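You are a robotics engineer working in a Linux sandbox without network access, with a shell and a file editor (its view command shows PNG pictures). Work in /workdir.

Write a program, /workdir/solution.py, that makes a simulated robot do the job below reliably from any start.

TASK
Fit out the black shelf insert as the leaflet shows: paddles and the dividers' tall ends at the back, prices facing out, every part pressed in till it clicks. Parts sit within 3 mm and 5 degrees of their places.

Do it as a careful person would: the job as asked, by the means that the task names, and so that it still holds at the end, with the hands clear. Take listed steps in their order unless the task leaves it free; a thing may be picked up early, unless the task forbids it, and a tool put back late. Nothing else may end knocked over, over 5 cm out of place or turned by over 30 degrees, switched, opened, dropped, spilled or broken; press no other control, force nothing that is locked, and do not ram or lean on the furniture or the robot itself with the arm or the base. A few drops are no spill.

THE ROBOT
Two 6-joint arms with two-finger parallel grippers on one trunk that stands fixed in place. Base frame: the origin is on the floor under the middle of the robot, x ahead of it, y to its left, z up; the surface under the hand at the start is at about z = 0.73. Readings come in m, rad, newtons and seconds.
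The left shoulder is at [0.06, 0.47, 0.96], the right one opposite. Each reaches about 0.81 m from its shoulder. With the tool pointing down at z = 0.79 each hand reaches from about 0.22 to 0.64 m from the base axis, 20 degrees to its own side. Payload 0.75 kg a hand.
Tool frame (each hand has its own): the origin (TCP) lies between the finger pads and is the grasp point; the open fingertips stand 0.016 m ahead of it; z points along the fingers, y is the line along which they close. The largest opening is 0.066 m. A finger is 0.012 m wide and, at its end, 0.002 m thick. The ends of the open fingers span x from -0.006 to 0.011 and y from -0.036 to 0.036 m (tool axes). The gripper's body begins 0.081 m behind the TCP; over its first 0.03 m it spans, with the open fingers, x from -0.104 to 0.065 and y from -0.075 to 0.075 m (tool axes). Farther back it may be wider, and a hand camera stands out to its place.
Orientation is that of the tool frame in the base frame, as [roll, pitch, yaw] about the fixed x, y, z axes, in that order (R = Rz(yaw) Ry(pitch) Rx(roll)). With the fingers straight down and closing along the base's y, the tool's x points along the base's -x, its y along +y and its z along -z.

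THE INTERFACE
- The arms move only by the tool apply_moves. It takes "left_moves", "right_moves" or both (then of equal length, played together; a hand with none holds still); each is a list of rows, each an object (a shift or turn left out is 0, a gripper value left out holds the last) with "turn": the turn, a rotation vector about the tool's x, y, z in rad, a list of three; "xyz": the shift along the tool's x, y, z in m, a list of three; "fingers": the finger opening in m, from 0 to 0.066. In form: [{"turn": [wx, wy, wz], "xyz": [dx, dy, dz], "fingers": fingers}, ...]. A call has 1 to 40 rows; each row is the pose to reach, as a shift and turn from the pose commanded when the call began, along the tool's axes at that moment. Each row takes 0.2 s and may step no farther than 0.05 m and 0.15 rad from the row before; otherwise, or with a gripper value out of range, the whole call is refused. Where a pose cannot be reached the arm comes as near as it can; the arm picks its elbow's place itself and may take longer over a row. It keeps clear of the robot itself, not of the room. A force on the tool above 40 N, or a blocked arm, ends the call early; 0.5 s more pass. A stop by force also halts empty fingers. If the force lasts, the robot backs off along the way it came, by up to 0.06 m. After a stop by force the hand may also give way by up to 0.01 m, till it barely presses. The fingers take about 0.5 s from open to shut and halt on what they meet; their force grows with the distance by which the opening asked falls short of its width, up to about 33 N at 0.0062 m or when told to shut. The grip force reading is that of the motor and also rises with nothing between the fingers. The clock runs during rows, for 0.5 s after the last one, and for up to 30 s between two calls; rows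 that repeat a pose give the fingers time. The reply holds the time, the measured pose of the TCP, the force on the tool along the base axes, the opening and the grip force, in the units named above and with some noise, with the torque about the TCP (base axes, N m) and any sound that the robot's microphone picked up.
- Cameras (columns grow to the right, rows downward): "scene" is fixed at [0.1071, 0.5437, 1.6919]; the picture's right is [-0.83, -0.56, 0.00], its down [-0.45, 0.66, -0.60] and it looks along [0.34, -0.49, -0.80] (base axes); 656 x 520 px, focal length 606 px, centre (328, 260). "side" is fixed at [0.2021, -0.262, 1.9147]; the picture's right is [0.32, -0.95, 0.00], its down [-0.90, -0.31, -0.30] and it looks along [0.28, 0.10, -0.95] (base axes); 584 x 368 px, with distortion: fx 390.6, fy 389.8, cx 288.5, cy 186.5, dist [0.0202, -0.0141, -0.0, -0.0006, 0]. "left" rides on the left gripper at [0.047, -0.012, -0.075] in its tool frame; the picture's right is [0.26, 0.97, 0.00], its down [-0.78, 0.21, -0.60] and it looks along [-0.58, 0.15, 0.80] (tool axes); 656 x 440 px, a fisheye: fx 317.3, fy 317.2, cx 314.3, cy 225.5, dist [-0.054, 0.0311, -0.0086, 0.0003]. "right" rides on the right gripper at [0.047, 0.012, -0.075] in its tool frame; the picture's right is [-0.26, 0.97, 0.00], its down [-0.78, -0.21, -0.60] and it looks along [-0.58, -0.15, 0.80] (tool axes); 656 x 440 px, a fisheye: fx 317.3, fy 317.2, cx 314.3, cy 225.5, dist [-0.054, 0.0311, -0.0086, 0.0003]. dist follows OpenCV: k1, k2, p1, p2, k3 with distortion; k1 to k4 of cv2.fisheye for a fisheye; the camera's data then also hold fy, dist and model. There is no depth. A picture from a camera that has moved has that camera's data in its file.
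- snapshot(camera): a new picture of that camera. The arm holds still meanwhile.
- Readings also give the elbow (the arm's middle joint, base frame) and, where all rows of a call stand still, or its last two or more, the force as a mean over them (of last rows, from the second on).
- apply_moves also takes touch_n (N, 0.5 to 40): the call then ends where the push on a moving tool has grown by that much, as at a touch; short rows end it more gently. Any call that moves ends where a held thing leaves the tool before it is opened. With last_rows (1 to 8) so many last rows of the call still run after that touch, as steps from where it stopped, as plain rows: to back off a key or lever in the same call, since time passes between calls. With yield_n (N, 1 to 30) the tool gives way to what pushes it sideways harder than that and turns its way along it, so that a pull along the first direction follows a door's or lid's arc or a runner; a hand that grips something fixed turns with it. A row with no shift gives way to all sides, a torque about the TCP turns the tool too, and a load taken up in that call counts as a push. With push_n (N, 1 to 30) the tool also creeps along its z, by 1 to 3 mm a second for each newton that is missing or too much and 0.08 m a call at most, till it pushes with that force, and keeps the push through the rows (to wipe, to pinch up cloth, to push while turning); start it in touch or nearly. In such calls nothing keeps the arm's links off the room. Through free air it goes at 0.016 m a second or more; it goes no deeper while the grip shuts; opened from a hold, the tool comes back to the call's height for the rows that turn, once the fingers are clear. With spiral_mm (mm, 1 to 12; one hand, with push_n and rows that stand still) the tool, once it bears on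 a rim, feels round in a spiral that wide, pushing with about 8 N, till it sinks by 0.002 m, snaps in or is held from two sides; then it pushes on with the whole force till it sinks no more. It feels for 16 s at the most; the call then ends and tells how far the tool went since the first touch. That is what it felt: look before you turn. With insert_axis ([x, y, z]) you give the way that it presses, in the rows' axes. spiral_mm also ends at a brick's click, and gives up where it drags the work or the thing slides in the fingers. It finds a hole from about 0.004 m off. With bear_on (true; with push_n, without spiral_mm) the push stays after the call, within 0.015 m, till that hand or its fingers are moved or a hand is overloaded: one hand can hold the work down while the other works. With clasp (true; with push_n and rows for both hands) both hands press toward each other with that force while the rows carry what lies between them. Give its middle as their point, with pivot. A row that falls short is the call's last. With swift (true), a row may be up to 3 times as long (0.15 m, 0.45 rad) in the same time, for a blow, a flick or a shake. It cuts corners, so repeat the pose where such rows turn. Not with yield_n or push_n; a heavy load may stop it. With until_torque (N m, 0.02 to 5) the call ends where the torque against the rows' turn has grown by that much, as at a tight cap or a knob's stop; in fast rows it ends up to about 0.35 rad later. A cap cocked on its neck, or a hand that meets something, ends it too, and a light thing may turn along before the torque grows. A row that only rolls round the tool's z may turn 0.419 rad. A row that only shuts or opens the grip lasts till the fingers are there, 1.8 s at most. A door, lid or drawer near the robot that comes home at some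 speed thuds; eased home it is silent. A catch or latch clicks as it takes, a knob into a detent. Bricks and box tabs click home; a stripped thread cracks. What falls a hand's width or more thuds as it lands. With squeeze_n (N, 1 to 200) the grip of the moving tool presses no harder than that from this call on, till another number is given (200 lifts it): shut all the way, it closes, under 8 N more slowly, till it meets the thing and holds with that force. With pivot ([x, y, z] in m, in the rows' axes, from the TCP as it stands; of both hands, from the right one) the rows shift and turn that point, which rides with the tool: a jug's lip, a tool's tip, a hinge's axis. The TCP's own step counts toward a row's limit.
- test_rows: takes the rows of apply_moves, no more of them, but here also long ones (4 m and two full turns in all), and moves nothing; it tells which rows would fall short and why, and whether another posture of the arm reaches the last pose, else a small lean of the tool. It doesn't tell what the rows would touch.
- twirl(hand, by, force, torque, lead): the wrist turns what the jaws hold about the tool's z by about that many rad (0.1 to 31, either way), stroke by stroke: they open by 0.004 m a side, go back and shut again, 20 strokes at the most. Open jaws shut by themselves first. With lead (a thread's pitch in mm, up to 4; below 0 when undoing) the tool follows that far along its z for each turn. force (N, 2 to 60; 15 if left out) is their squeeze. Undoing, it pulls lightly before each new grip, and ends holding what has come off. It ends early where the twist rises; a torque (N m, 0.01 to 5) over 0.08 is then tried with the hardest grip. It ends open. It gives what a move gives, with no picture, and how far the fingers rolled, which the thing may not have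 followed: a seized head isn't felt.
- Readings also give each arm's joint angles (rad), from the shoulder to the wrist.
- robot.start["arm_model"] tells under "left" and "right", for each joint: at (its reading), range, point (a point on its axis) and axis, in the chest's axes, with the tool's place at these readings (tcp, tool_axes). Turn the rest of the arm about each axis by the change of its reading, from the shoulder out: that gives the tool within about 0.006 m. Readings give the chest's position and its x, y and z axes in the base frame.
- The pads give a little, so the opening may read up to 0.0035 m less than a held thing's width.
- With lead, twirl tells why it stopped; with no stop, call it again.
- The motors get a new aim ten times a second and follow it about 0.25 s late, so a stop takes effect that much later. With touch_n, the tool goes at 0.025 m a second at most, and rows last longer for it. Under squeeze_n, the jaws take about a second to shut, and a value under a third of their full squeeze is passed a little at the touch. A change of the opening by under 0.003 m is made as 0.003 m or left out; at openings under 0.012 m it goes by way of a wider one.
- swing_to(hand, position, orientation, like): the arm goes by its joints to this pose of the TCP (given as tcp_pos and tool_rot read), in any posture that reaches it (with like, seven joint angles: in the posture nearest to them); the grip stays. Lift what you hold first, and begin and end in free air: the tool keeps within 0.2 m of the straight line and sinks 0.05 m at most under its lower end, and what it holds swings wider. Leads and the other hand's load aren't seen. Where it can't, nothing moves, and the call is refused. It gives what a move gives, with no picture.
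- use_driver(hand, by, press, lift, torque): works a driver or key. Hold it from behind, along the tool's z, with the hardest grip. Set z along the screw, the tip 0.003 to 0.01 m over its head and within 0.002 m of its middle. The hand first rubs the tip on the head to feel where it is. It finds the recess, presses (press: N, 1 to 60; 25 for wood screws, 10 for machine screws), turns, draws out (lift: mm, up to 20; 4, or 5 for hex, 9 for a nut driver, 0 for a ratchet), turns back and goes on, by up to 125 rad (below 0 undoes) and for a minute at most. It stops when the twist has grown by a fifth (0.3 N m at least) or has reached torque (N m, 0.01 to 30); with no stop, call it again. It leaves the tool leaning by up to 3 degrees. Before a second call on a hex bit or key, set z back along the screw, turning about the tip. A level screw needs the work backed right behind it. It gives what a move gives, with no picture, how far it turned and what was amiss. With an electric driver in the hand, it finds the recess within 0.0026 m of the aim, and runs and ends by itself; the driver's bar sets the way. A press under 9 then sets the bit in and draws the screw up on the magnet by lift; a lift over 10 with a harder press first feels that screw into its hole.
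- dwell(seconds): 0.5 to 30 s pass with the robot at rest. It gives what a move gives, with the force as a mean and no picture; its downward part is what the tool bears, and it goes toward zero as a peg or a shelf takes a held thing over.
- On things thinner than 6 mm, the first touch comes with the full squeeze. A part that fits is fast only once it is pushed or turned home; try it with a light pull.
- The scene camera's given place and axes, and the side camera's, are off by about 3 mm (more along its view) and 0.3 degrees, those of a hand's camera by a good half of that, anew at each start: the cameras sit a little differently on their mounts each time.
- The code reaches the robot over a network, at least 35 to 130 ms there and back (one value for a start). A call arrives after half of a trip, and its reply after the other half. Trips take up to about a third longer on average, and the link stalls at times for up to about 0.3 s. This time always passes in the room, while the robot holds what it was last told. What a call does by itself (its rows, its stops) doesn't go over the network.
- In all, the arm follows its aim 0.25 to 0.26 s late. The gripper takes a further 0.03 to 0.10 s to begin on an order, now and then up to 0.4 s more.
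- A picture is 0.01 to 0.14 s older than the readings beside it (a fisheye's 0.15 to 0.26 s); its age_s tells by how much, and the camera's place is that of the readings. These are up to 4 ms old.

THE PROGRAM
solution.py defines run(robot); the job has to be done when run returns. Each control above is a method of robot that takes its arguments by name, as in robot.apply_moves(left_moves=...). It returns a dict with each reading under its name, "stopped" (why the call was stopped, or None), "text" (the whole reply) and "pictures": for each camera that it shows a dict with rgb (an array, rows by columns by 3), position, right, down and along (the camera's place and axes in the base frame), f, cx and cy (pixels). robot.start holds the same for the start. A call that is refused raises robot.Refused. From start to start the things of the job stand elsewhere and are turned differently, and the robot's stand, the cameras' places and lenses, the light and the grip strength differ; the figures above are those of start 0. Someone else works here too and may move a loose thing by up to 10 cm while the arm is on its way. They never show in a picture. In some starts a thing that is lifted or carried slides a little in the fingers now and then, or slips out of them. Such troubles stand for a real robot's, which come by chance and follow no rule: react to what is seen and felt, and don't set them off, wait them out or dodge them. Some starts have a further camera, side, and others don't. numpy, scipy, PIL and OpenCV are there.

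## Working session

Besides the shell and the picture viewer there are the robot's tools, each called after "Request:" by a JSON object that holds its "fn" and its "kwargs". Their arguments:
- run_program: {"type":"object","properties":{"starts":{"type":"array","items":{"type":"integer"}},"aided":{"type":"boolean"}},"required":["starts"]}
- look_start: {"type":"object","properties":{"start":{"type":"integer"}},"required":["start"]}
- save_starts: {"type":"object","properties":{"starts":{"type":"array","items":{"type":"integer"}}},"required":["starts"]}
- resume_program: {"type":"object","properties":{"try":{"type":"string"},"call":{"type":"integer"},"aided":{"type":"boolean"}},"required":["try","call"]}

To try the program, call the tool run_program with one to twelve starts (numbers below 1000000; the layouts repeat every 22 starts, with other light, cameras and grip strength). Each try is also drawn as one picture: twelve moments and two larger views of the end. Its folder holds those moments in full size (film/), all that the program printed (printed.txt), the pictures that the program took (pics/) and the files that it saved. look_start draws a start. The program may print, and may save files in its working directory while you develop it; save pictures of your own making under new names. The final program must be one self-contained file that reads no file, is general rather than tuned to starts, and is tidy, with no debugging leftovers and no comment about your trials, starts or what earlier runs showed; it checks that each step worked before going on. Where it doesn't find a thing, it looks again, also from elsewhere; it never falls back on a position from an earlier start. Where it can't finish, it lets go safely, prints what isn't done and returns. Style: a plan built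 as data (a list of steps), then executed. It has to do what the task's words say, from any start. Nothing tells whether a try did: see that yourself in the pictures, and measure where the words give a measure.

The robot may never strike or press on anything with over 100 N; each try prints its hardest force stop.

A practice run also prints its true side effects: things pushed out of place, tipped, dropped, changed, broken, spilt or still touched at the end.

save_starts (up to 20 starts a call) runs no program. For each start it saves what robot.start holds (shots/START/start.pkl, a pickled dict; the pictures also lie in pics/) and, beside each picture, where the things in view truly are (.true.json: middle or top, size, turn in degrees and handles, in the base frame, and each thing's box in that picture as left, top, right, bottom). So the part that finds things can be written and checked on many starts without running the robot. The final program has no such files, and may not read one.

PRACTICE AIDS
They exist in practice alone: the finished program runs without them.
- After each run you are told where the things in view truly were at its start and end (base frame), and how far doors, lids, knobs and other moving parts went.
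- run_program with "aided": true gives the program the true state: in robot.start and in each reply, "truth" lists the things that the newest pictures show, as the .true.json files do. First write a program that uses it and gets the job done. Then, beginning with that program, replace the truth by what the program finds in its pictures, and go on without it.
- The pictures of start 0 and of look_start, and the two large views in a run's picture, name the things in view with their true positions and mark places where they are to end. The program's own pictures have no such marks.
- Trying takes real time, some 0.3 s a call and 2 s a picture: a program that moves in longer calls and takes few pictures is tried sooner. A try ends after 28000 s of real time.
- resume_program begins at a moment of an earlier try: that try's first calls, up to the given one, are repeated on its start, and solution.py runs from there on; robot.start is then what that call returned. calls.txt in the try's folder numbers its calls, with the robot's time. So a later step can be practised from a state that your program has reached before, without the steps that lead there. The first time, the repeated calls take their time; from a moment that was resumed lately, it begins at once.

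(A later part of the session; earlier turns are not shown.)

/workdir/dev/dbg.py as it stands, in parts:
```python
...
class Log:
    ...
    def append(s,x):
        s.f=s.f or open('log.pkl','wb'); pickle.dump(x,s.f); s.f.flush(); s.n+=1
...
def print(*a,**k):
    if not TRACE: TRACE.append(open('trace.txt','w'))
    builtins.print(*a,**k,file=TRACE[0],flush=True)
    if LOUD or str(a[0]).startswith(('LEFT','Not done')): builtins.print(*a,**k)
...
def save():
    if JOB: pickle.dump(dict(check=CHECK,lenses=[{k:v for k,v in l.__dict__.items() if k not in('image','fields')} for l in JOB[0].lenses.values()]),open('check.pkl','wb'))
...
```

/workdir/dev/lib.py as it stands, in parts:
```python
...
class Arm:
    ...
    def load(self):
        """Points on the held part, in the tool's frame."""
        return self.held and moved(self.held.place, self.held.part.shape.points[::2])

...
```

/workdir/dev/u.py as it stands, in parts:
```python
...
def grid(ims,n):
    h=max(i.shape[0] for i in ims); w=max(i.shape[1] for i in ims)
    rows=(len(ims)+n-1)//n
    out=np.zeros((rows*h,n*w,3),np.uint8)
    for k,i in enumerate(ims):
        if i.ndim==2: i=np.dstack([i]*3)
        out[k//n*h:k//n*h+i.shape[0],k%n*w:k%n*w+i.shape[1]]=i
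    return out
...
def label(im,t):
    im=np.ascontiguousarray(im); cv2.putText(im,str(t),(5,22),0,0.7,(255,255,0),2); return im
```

```bash
cd /workdir/dev; export OMP_NUM_THREADS=1; cat > z1.py <<'E'
import glob,json,numpy as np,cv2,u,sys
from PIL import Image
run='/workdir/runs/033_start1043/pics/'
fs=sorted(glob.glob(run+'*_right.json'),key=lambda f:int(f.split('/')[-1].split('_')[0]))
print(len(fs),fs[-1],json.load(open(fs[-1])).keys())
P=np.array([.68,-.18,.736]); out=[]
for f in fs:
    c=json.load(open(f)); d=P-np.array(c['position']); l=np.array([d@c['right'],d@c['down'],d@c['along']])
    a=np.arctan2(np.hypot(*l[:2]),l[2]); px=l[:2]/np.hypot(*l[:2])*a*c['f']+[c['cx'],c['cy']]
    if np.linalg.norm(d)<.3 and a<.7 and c['position'][1]<-.15 and px[1]<300: out.append((f,px,np.linalg.norm(d)))
print([f.split('/')[-1].split('_')[0] for f,_,_ in out])
ims=[]
for i in np.linspace(0,len(out)-1,20).astype(int):
    f,px,r=out[i]; im=np.array(Image.open(f[:-4]+'png').convert('RGB')); s=int(.11*317/r)
    crop=cv2.getRectSubPix(im,(2*s,2*s),tuple(map(float,px)))
    ims.append(u.label(cv2.resize(crop,(270,270),interpolation=cv2.INTER_CUBIC),f.split('/')[-1].split('_')[0]))
u.save('z1',u.grid(ims,5))
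E
python3 z1.py
```

```text
382 /workdir/runs/033_start1043/pics/2110_right.json dict_keys(['position', 'right', 'down', 'along', 'f', 'cx', 'cy', 'fy', 'dist', 'model', 'age_s'])
['166', '736', '804', '806', '809', '826', '828', '837', '842', '845', '850', '971', '1012', '1092', '1106', '1112', '1114', '1272', '1280', '1352', '1375', '1414', '1559', '1600', '1926', '1977', '2048']
```

View /workdir/view/z1.png

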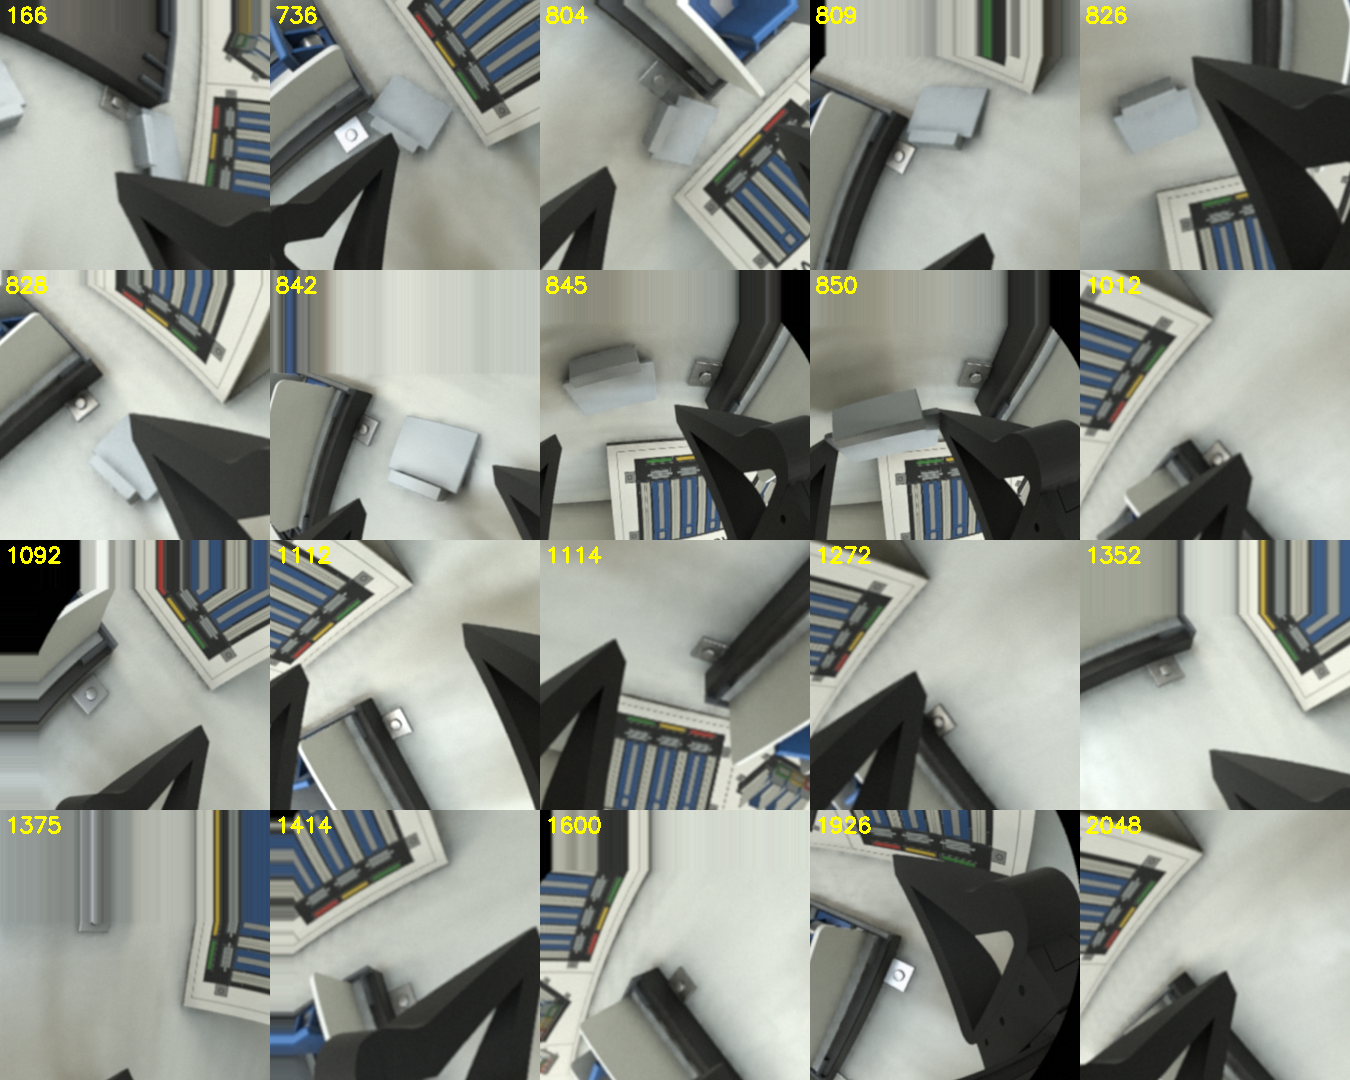

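```bash
cd /workdir/dev; export OMP_NUM_THREADS=1; grep -n -v "apply_moves$\|snapshot$" /workdir/runs/033_start1043/calls.txt | head -20; ls /workdir/runs/033_start1043/pics/*.png | sed 's/.*\///' | sort -n | awk -F_ '$1>=850 && $1<1130' | tr '\n' ' '; cat > z2.py <<'E'
import glob,json,numpy as np,cv2,u,sys
from PIL import Image
run='/workdir/runs/033_start1043/pics/'
fs=sorted(glob.glob(run+'*.png'),key=lambda f:int(f.split('/')[-1].split('_')[0]))
a,b=int(sys.argv[1]),int(sys.argv[2])
fs=[f for f in fs if a<=int(f.split('/')[-1].split('_')[0])<=b][:20]
u.save('z2',u.grid([u.label(cv2.resize(np.array(Image.open(f).convert('RGB')),(400,270),interpolation=cv2.INTER_AREA),f.split('/')[-1][:-4]) for f in fs],4))
E
python3 z2.py 850 1000
```

```text
1:1 1.6 s swing_to
2:2 3.2 s swing_to
607:607 1541.2 s swing_to
850_right.png 852_right.png 855_left.png 859_left.png 865_right.png 866_left.png 870_left.png 872_right.png 873_left.png 877_right.png 878_left.png 892_right.png 893_left.png 898_left.png 900_left.png 902_left.png 904_left.png 906_left.png 908_left.png 910_left.png 912_left.png 914_left.png 916_left.png 918_left.png 920_left.png 922_left.png 926_right.png 928_right.png 930_right.png 932_right.png 935_right.png 937_right.png 939_right.png 941_right.png 943_right.png 945_right.png 947_right.png 949_right.png 951_right.png 953_scene.png 954_side.png 956_left.png 958_left.png 960_left.png 962_left.png 966_right.png 968_right.png 971_right.png 974_scene.png 975_side.png 977_left.png 979_left.png 981_left.png 983_left.png 985_left.png 987_left.png 989_left.png 991_left.png 994_left.png 996_left.png 998_left.png 1000_left.png 1002_left.png 1005_right.png 1008_right.png 1010_right.png 1012_right.png 1014_right.png 1016_right.png 1019_right.png 1022_right.png 1024_right.png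 1026_right.png 1028_right.png 1030_right.png 1033_right.png 1035_scene.png 1036_side.png 1038_left.png 1040_left.png 1042_left.png 1044_left.png 1046_left.png 1048_left.png 1050_left.png 1052_left.png 1054_left.png 1056_left.png 1058_left.png 1060_left.png 1062_left.png 1065_right.png 1067_right.png 1069_right.png 1071_right.png 1073_right.png 1076_right.png 1080_right.png 1082_right.png 1084_right.png 1086_right.png 1088_right.png 1090_right.png 1092_right.png 1095_scene.png 1096_side.png 1106_right.png 1108_right.png 1110_right.png 1112_right.png 1114_right.png 1116_right.png 1118_scene.png 1119_side.png 1121_left.png 1123_left.png 1125_left.png 1127_left.png 1129_left.png 
```

View /workdir/view/z2.png

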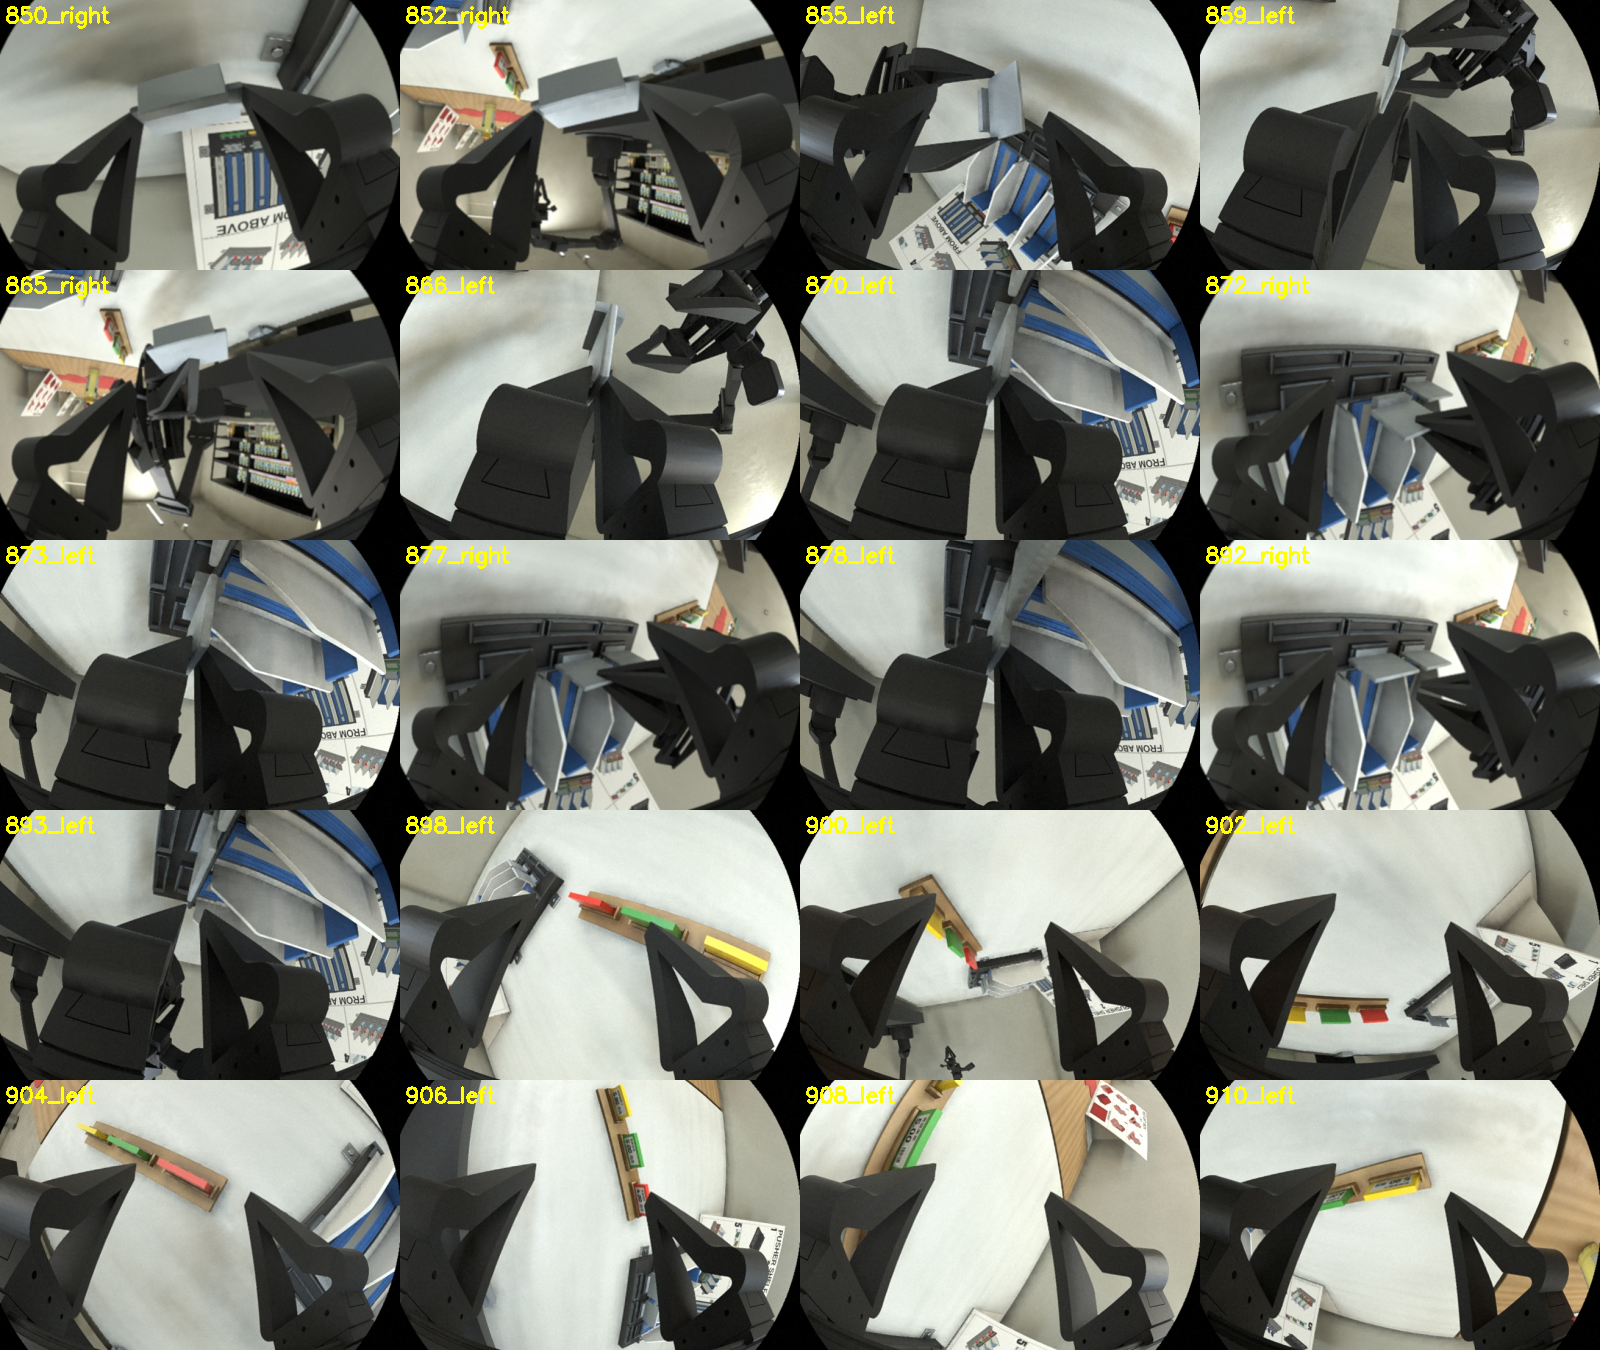

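```bash
cd /workdir/dev; export OMP_NUM_THREADS=1; sed -n 596,612p /workdir/runs/033_start1043/calls.txt; ls /workdir/runs/033_start1043/pics/*.png | sed 's/.*\///' | sort -n | awk -F_ '$1>=595 && $1<680' | tr '\n' ' '; cat > z3.py <<'E'
import glob,json,numpy as np,cv2,u,sys
from PIL import Image
run='/workdir/runs/033_start1043/pics/'
L=lambda n: np.array(Image.open(run+n+'.png').convert('RGB'))
fs=sorted(glob.glob(run+'*.png'),key=lambda f:int(f.split('/')[-1].split('_')[0]))
pre=[f.split('/')[-1][:-4] for f in fs if 610<=int(f.split('/')[-1].split('_')[0])<=630][:3]
ims=[u.label(cv2.resize(L(n),(520,360)),n) for n in pre+['953_scene','954_side']]
ims.append(u.label(cv2.resize(L('852_right')[40:160,350:523],(520,360),interpolation=cv2.INTER_CUBIC),'852 zoom'))
u.save('z3',u.grid(ims,3))
E
python3 z3.py
```

```text
596 1518.3 s apply_moves
597 1518.3 s snapshot
598 1521.0 s apply_moves
599 1523.3 s apply_moves
600 1524.5 s apply_moves
601 1527.2 s apply_moves
602 1527.3 s snapshot
603 1535.2 s apply_moves
604 1536.2 s apply_moves
605 1537.3 s apply_moves
606 1540.4 s apply_moves
607 1541.2 s swing_to
608 1546.4 s apply_moves
609 1549.9 s apply_moves
610 1550.0 s snapshot
611 1560.7 s apply_moves
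612 1560.8 s snapshot
595_scene.png 596_side.png 598_left.png 601_left.png 606_left.png 608_left.png 611_right.png 614_right.png 620_left.png 621_right.png 625_right.png 628_left.png 629_right.png 632_left.png 633_right.png 644_left.png 645_right.png 649_right.png 652_right.png 657_right.png 666_left.png 668_left.png 670_left.png 672_left.png 674_left.png 676_scene.png 677_side.png 679_left.png 
```

View /workdir/view/z3.png

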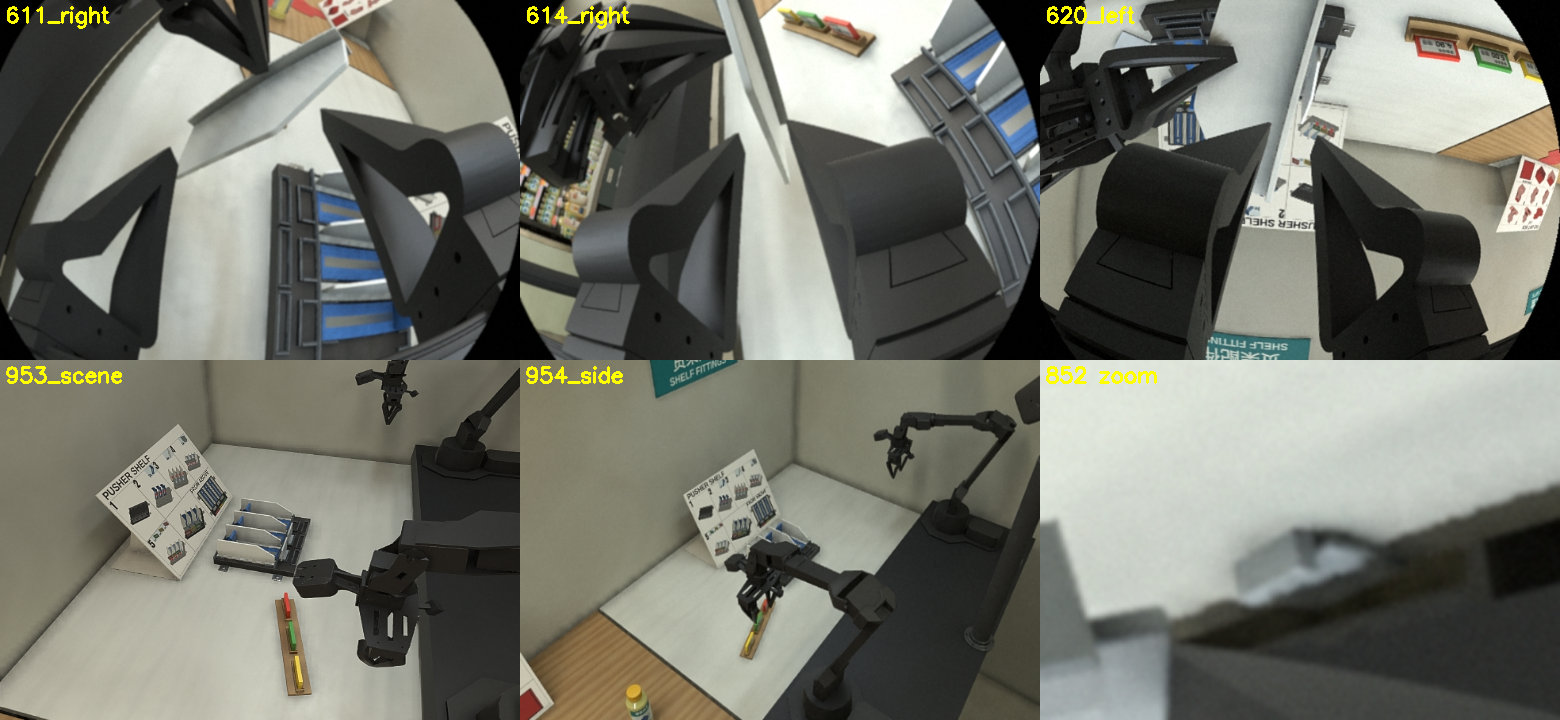

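```bash
cd /workdir/dev; export OMP_NUM_THREADS=1; cat > z4.py <<'E'
import glob,json,numpy as np,cv2,u,sys
from PIL import Image
run='/workdir/runs/033_start1043/pics/'
L=lambda n: np.array(Image.open(run+n+'.png').convert('RGB'))
def ray(n,px):
    c=json.load(open(run+n+'.json')); v=(np.array(px)-[c['cx'],c['cy']])/c['f']; a=np.linalg.norm(v); a*=1+.054*a*a-.03*a**4
    l=np.r_[v/np.linalg.norm(v)*np.sin(a),np.cos(a)]; return np.array(c['position']),np.array([c['right'],c['down'],c['along']]).T@l
o,d=ray('852_right',(350+260/3,40+205/3)); P=o+d*(.736-o[2])/d[2]; print('852',o,P)
fs=sorted(glob.glob(run+'*_right.json')+glob.glob(run+'*_left.json'),key=lambda f:int(f.split('/')[-1].split('_')[0]))
out=[]
for f in fs:
    if int(f.split('/')[-1].split('_')[0])<657: continue
    c=json.load(open(f)); d=P-np.array(c['position']); l=np.array([d@c['right'],d@c['down'],d@c['along']])
    a=np.arctan2(np.hypot(*l[:2]),l[2]); px=l[:2]/np.hypot(*l[:2])*a*c['f']+[c['cx'],c['cy']]
    if np.linalg.norm(d)<.36 and a<.85 and 20<px[1]<330 and (px[1]<200 or 240<px[0]<420): out.append((f,px,np.linalg.norm(d)))
print([f.split('/')[-1].split('_')[0] for f,_,_ in out])
ims=[]
for i in np.linspace(0,len(out)-1,15).astype(int):
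    f,px,r=out[i]; im=np.array(Image.open(f[:-4]+'png').convert('RGB')); s=int(.11*317/r)
    crop=cv2.getRectSubPix(im,(2*s,2*s),tuple(map(float,px)))
    ims.append(u.label(cv2.resize(crop,(270,270),interpolation=cv2.INTER_CUBIC),f.split('/')[-1][:-5]))
for n in ('649_right','652_right','657_right','666_left','668_left'): ims.append(u.label(cv2.resize(L(n),(270,270)),n)); print(n,json.load(open(run+n+'.json'))['position'])
u.save('z4',u.grid(ims,5))
E
python3 z4.py
```

```text
852 [ 0.4409 -0.1209  0.9097] [0.1508315  0.15318005 0.736     ]
['668', '672', '1849']
649_right [0.6159, -0.2701, 0.8587]
652_right [0.4943, -0.2369, 0.8671]
657_right [0.4981, -0.2322, 0.8691]
666_left [0.4256, 0.2394, 0.9418]
668_left [0.3736, 0.0314, 0.9236]
```

View /workdir/view/z4.png

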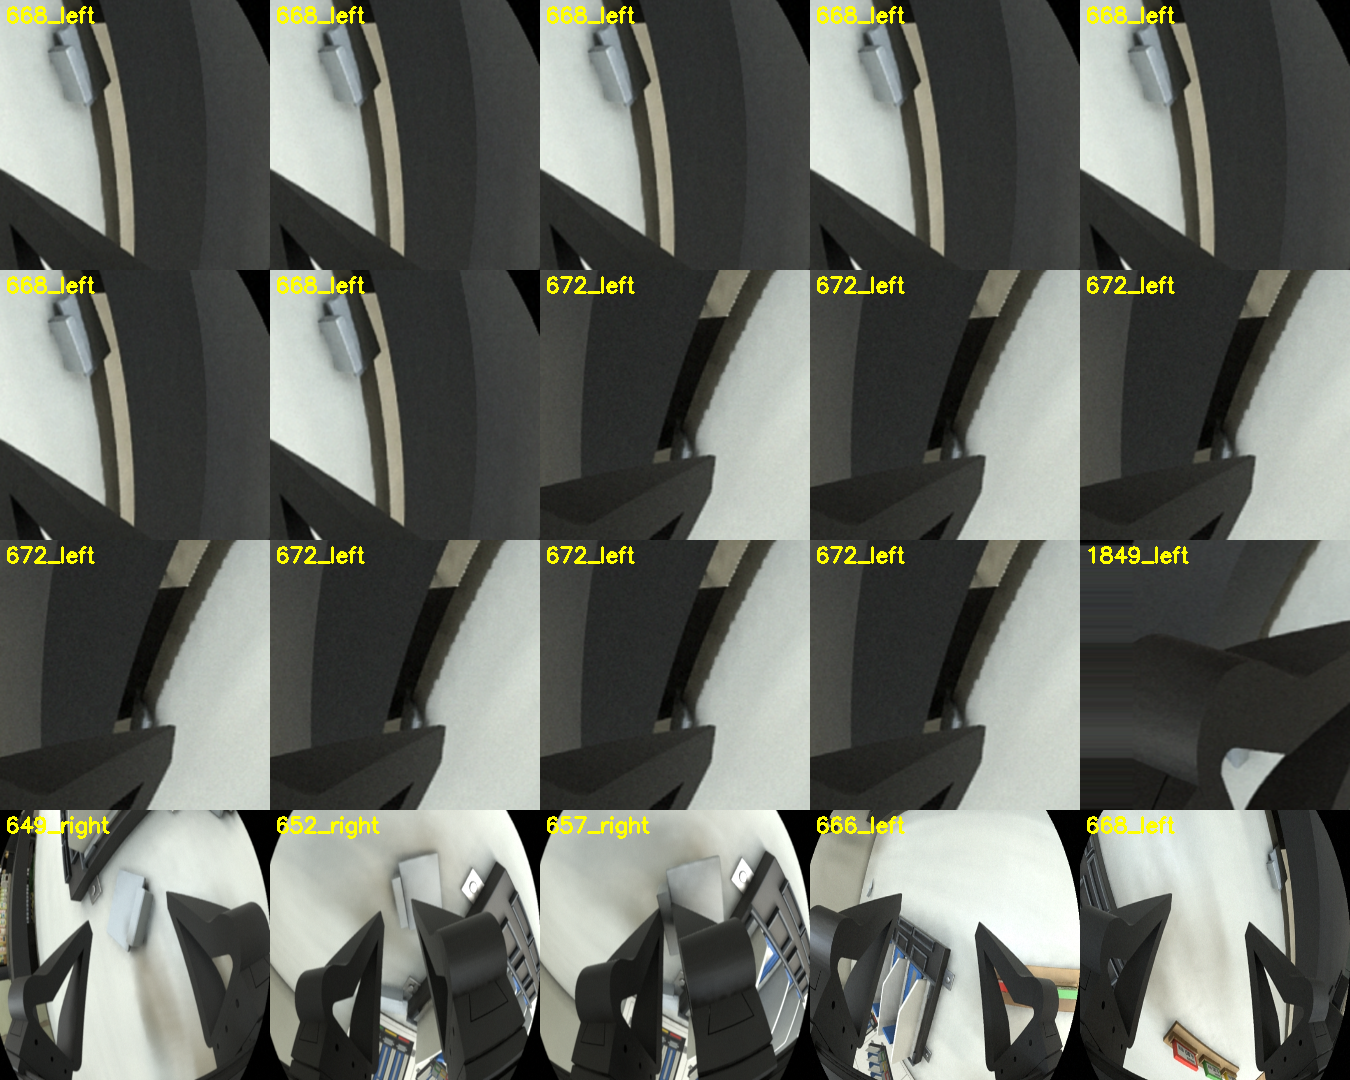

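```bash
cd /workdir/dev; export OMP_NUM_THREADS=1; stat -c '%y %n' /workdir/runs/033_start{1012,1033,1043}/{solution.py,film.png,pics/000_left.png} | cut -c1-19,36-; cat > z5.py <<'E'
import glob,json,numpy as np,cv2,u,sys
from PIL import Image
run='/workdir/runs/033_start1043/pics/'
L=lambda n: np.array(Image.open(run+n+'.png').convert('RGB'))
def ray(n,px):
    c=json.load(open(run+n+'.json')); v=(np.array(px)-[c['cx'],c['cy']])/c['f']; a=np.linalg.norm(v); a*=1+.054*a*a-.03*a**4
    l=np.r_[v/np.linalg.norm(v)*np.sin(a),np.cos(a)]; return np.array(c['position']),np.array([c['right'],c['down'],c['along']]).T@l
o,d=ray('668_left',(474,92)); P=o+d*(.736-o[2])/d[2]; print('668',P)
for px in ((490,200),(470,30)):
    o,d=ray('668_left',px); print('edge',o+d*(.73-o[2])/d[2])
fs=sorted(glob.glob(run+'*_right.json')+glob.glob(run+'*_left.json'),key=lambda f:int(f.split('/')[-1].split('_')[0]))
out=[]
for f in fs:
    if int(f.split('/')[-1].split('_')[0])<657: continue
    c=json.load(open(f)); d=P-np.array(c['position']); l=np.array([d@c['right'],d@c['down'],d@c['along']])
    a=np.arctan2(np.hypot(*l[:2]),l[2]); px=l[:2]/np.hypot(*l[:2])*a*c['f']+[c['cx'],c['cy']]
    if np.linalg.norm(d)<.42 and a<.9 and 10<px[1]<330 and (px[1]<190 or 240<px[0]<420): out.append((f,px,np.linalg.norm(d)))
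print([f.split('/')[-1].split('_')[0] for f,_,_ in out])
ims=[]
for i in np.unique(np.linspace(0,len(out)-1,15).astype(int)):
    f,px,r=out[i]; im=np.array(Image.open(f[:-4]+'png').convert('RGB')); s=int(.1*317/r)
    crop=cv2.getRectSubPix(im,(2*s,2*s),tuple(map(float,px)))
    ims.append(u.label(cv2.resize(crop,(240,240),interpolation=cv2.INTER_CUBIC),f.split('/')[-1][:-5]))
u.save('z5',u.grid(ims,5))
E
python3 z5.py
```

```text
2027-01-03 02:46:52 /workdir/runs/033_start1012/solution.py
1970-01-01 00:00:00 /workdir/runs/033_start1012/film.png
1970-01-01 00:00:00 /workdir/runs/033_start1012/pics/000_left.png
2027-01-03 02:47:07 /workdir/runs/033_start1033/solution.py
1970-01-01 00:00:00 /workdir/runs/033_start1033/film.png
1970-01-01 00:00:00 /workdir/runs/033_start1033/pics/000_left.png
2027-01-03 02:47:12 /workdir/runs/033_start1043/solution.py
1970-01-01 00:00:00 /workdir/runs/033_start1043/film.png
1970-01-01 00:00:00 /workdir/runs/033_start1043/pics/000_left.png
668 [0.19384721 0.08015888 0.736     ]
edge [0.19603085 0.18058024 0.73      ]
edge [0.16972872 0.0310388  0.73      ]
['668', '672', '852', '865', '1090', '1571', '1964']
```

View /workdir/view/z5.png

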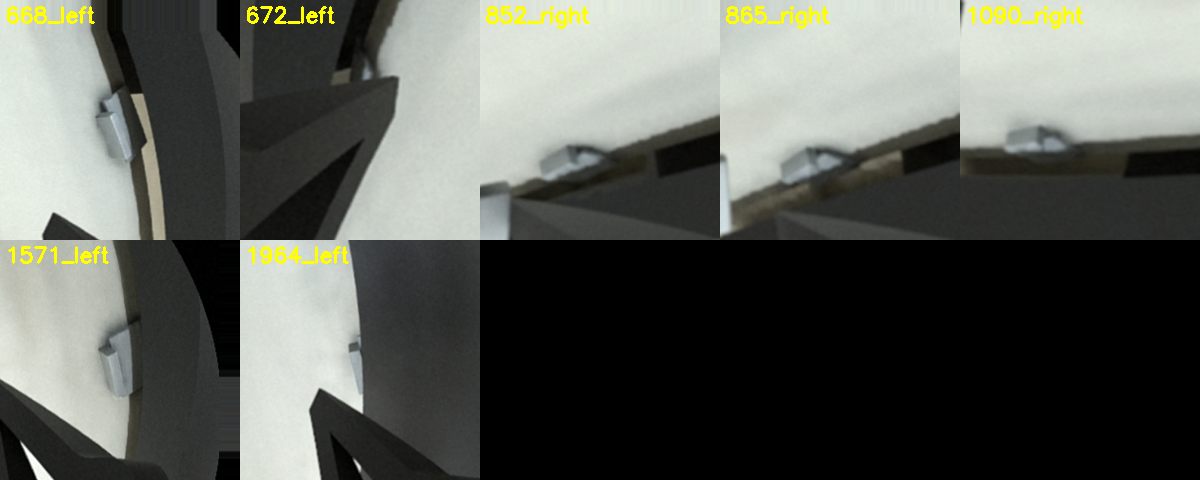

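```bash
cd /workdir; cmp solution.py runs/033_start1043/solution.py && cmp solution.py runs/030_start1000/solution.py && echo "solution.py is the tested file"; P=$(ls runs/03[0-3]_start*/printed.txt); echo "$P" | wc -l; for k in "All parts have clicked" "Not done" "left the tool" "sits otherwise in the fingers" "is not where it was\|lies otherwise"; do echo "$k: $(grep -l "$k" $P | wc -l)"; done
```

```text
solution.py is the tested file
24
All parts have clicked: 23
Not done: 1
left the tool: 4
sits otherwise in the fingers: 12
is not where it was\|lies otherwise: 14
```

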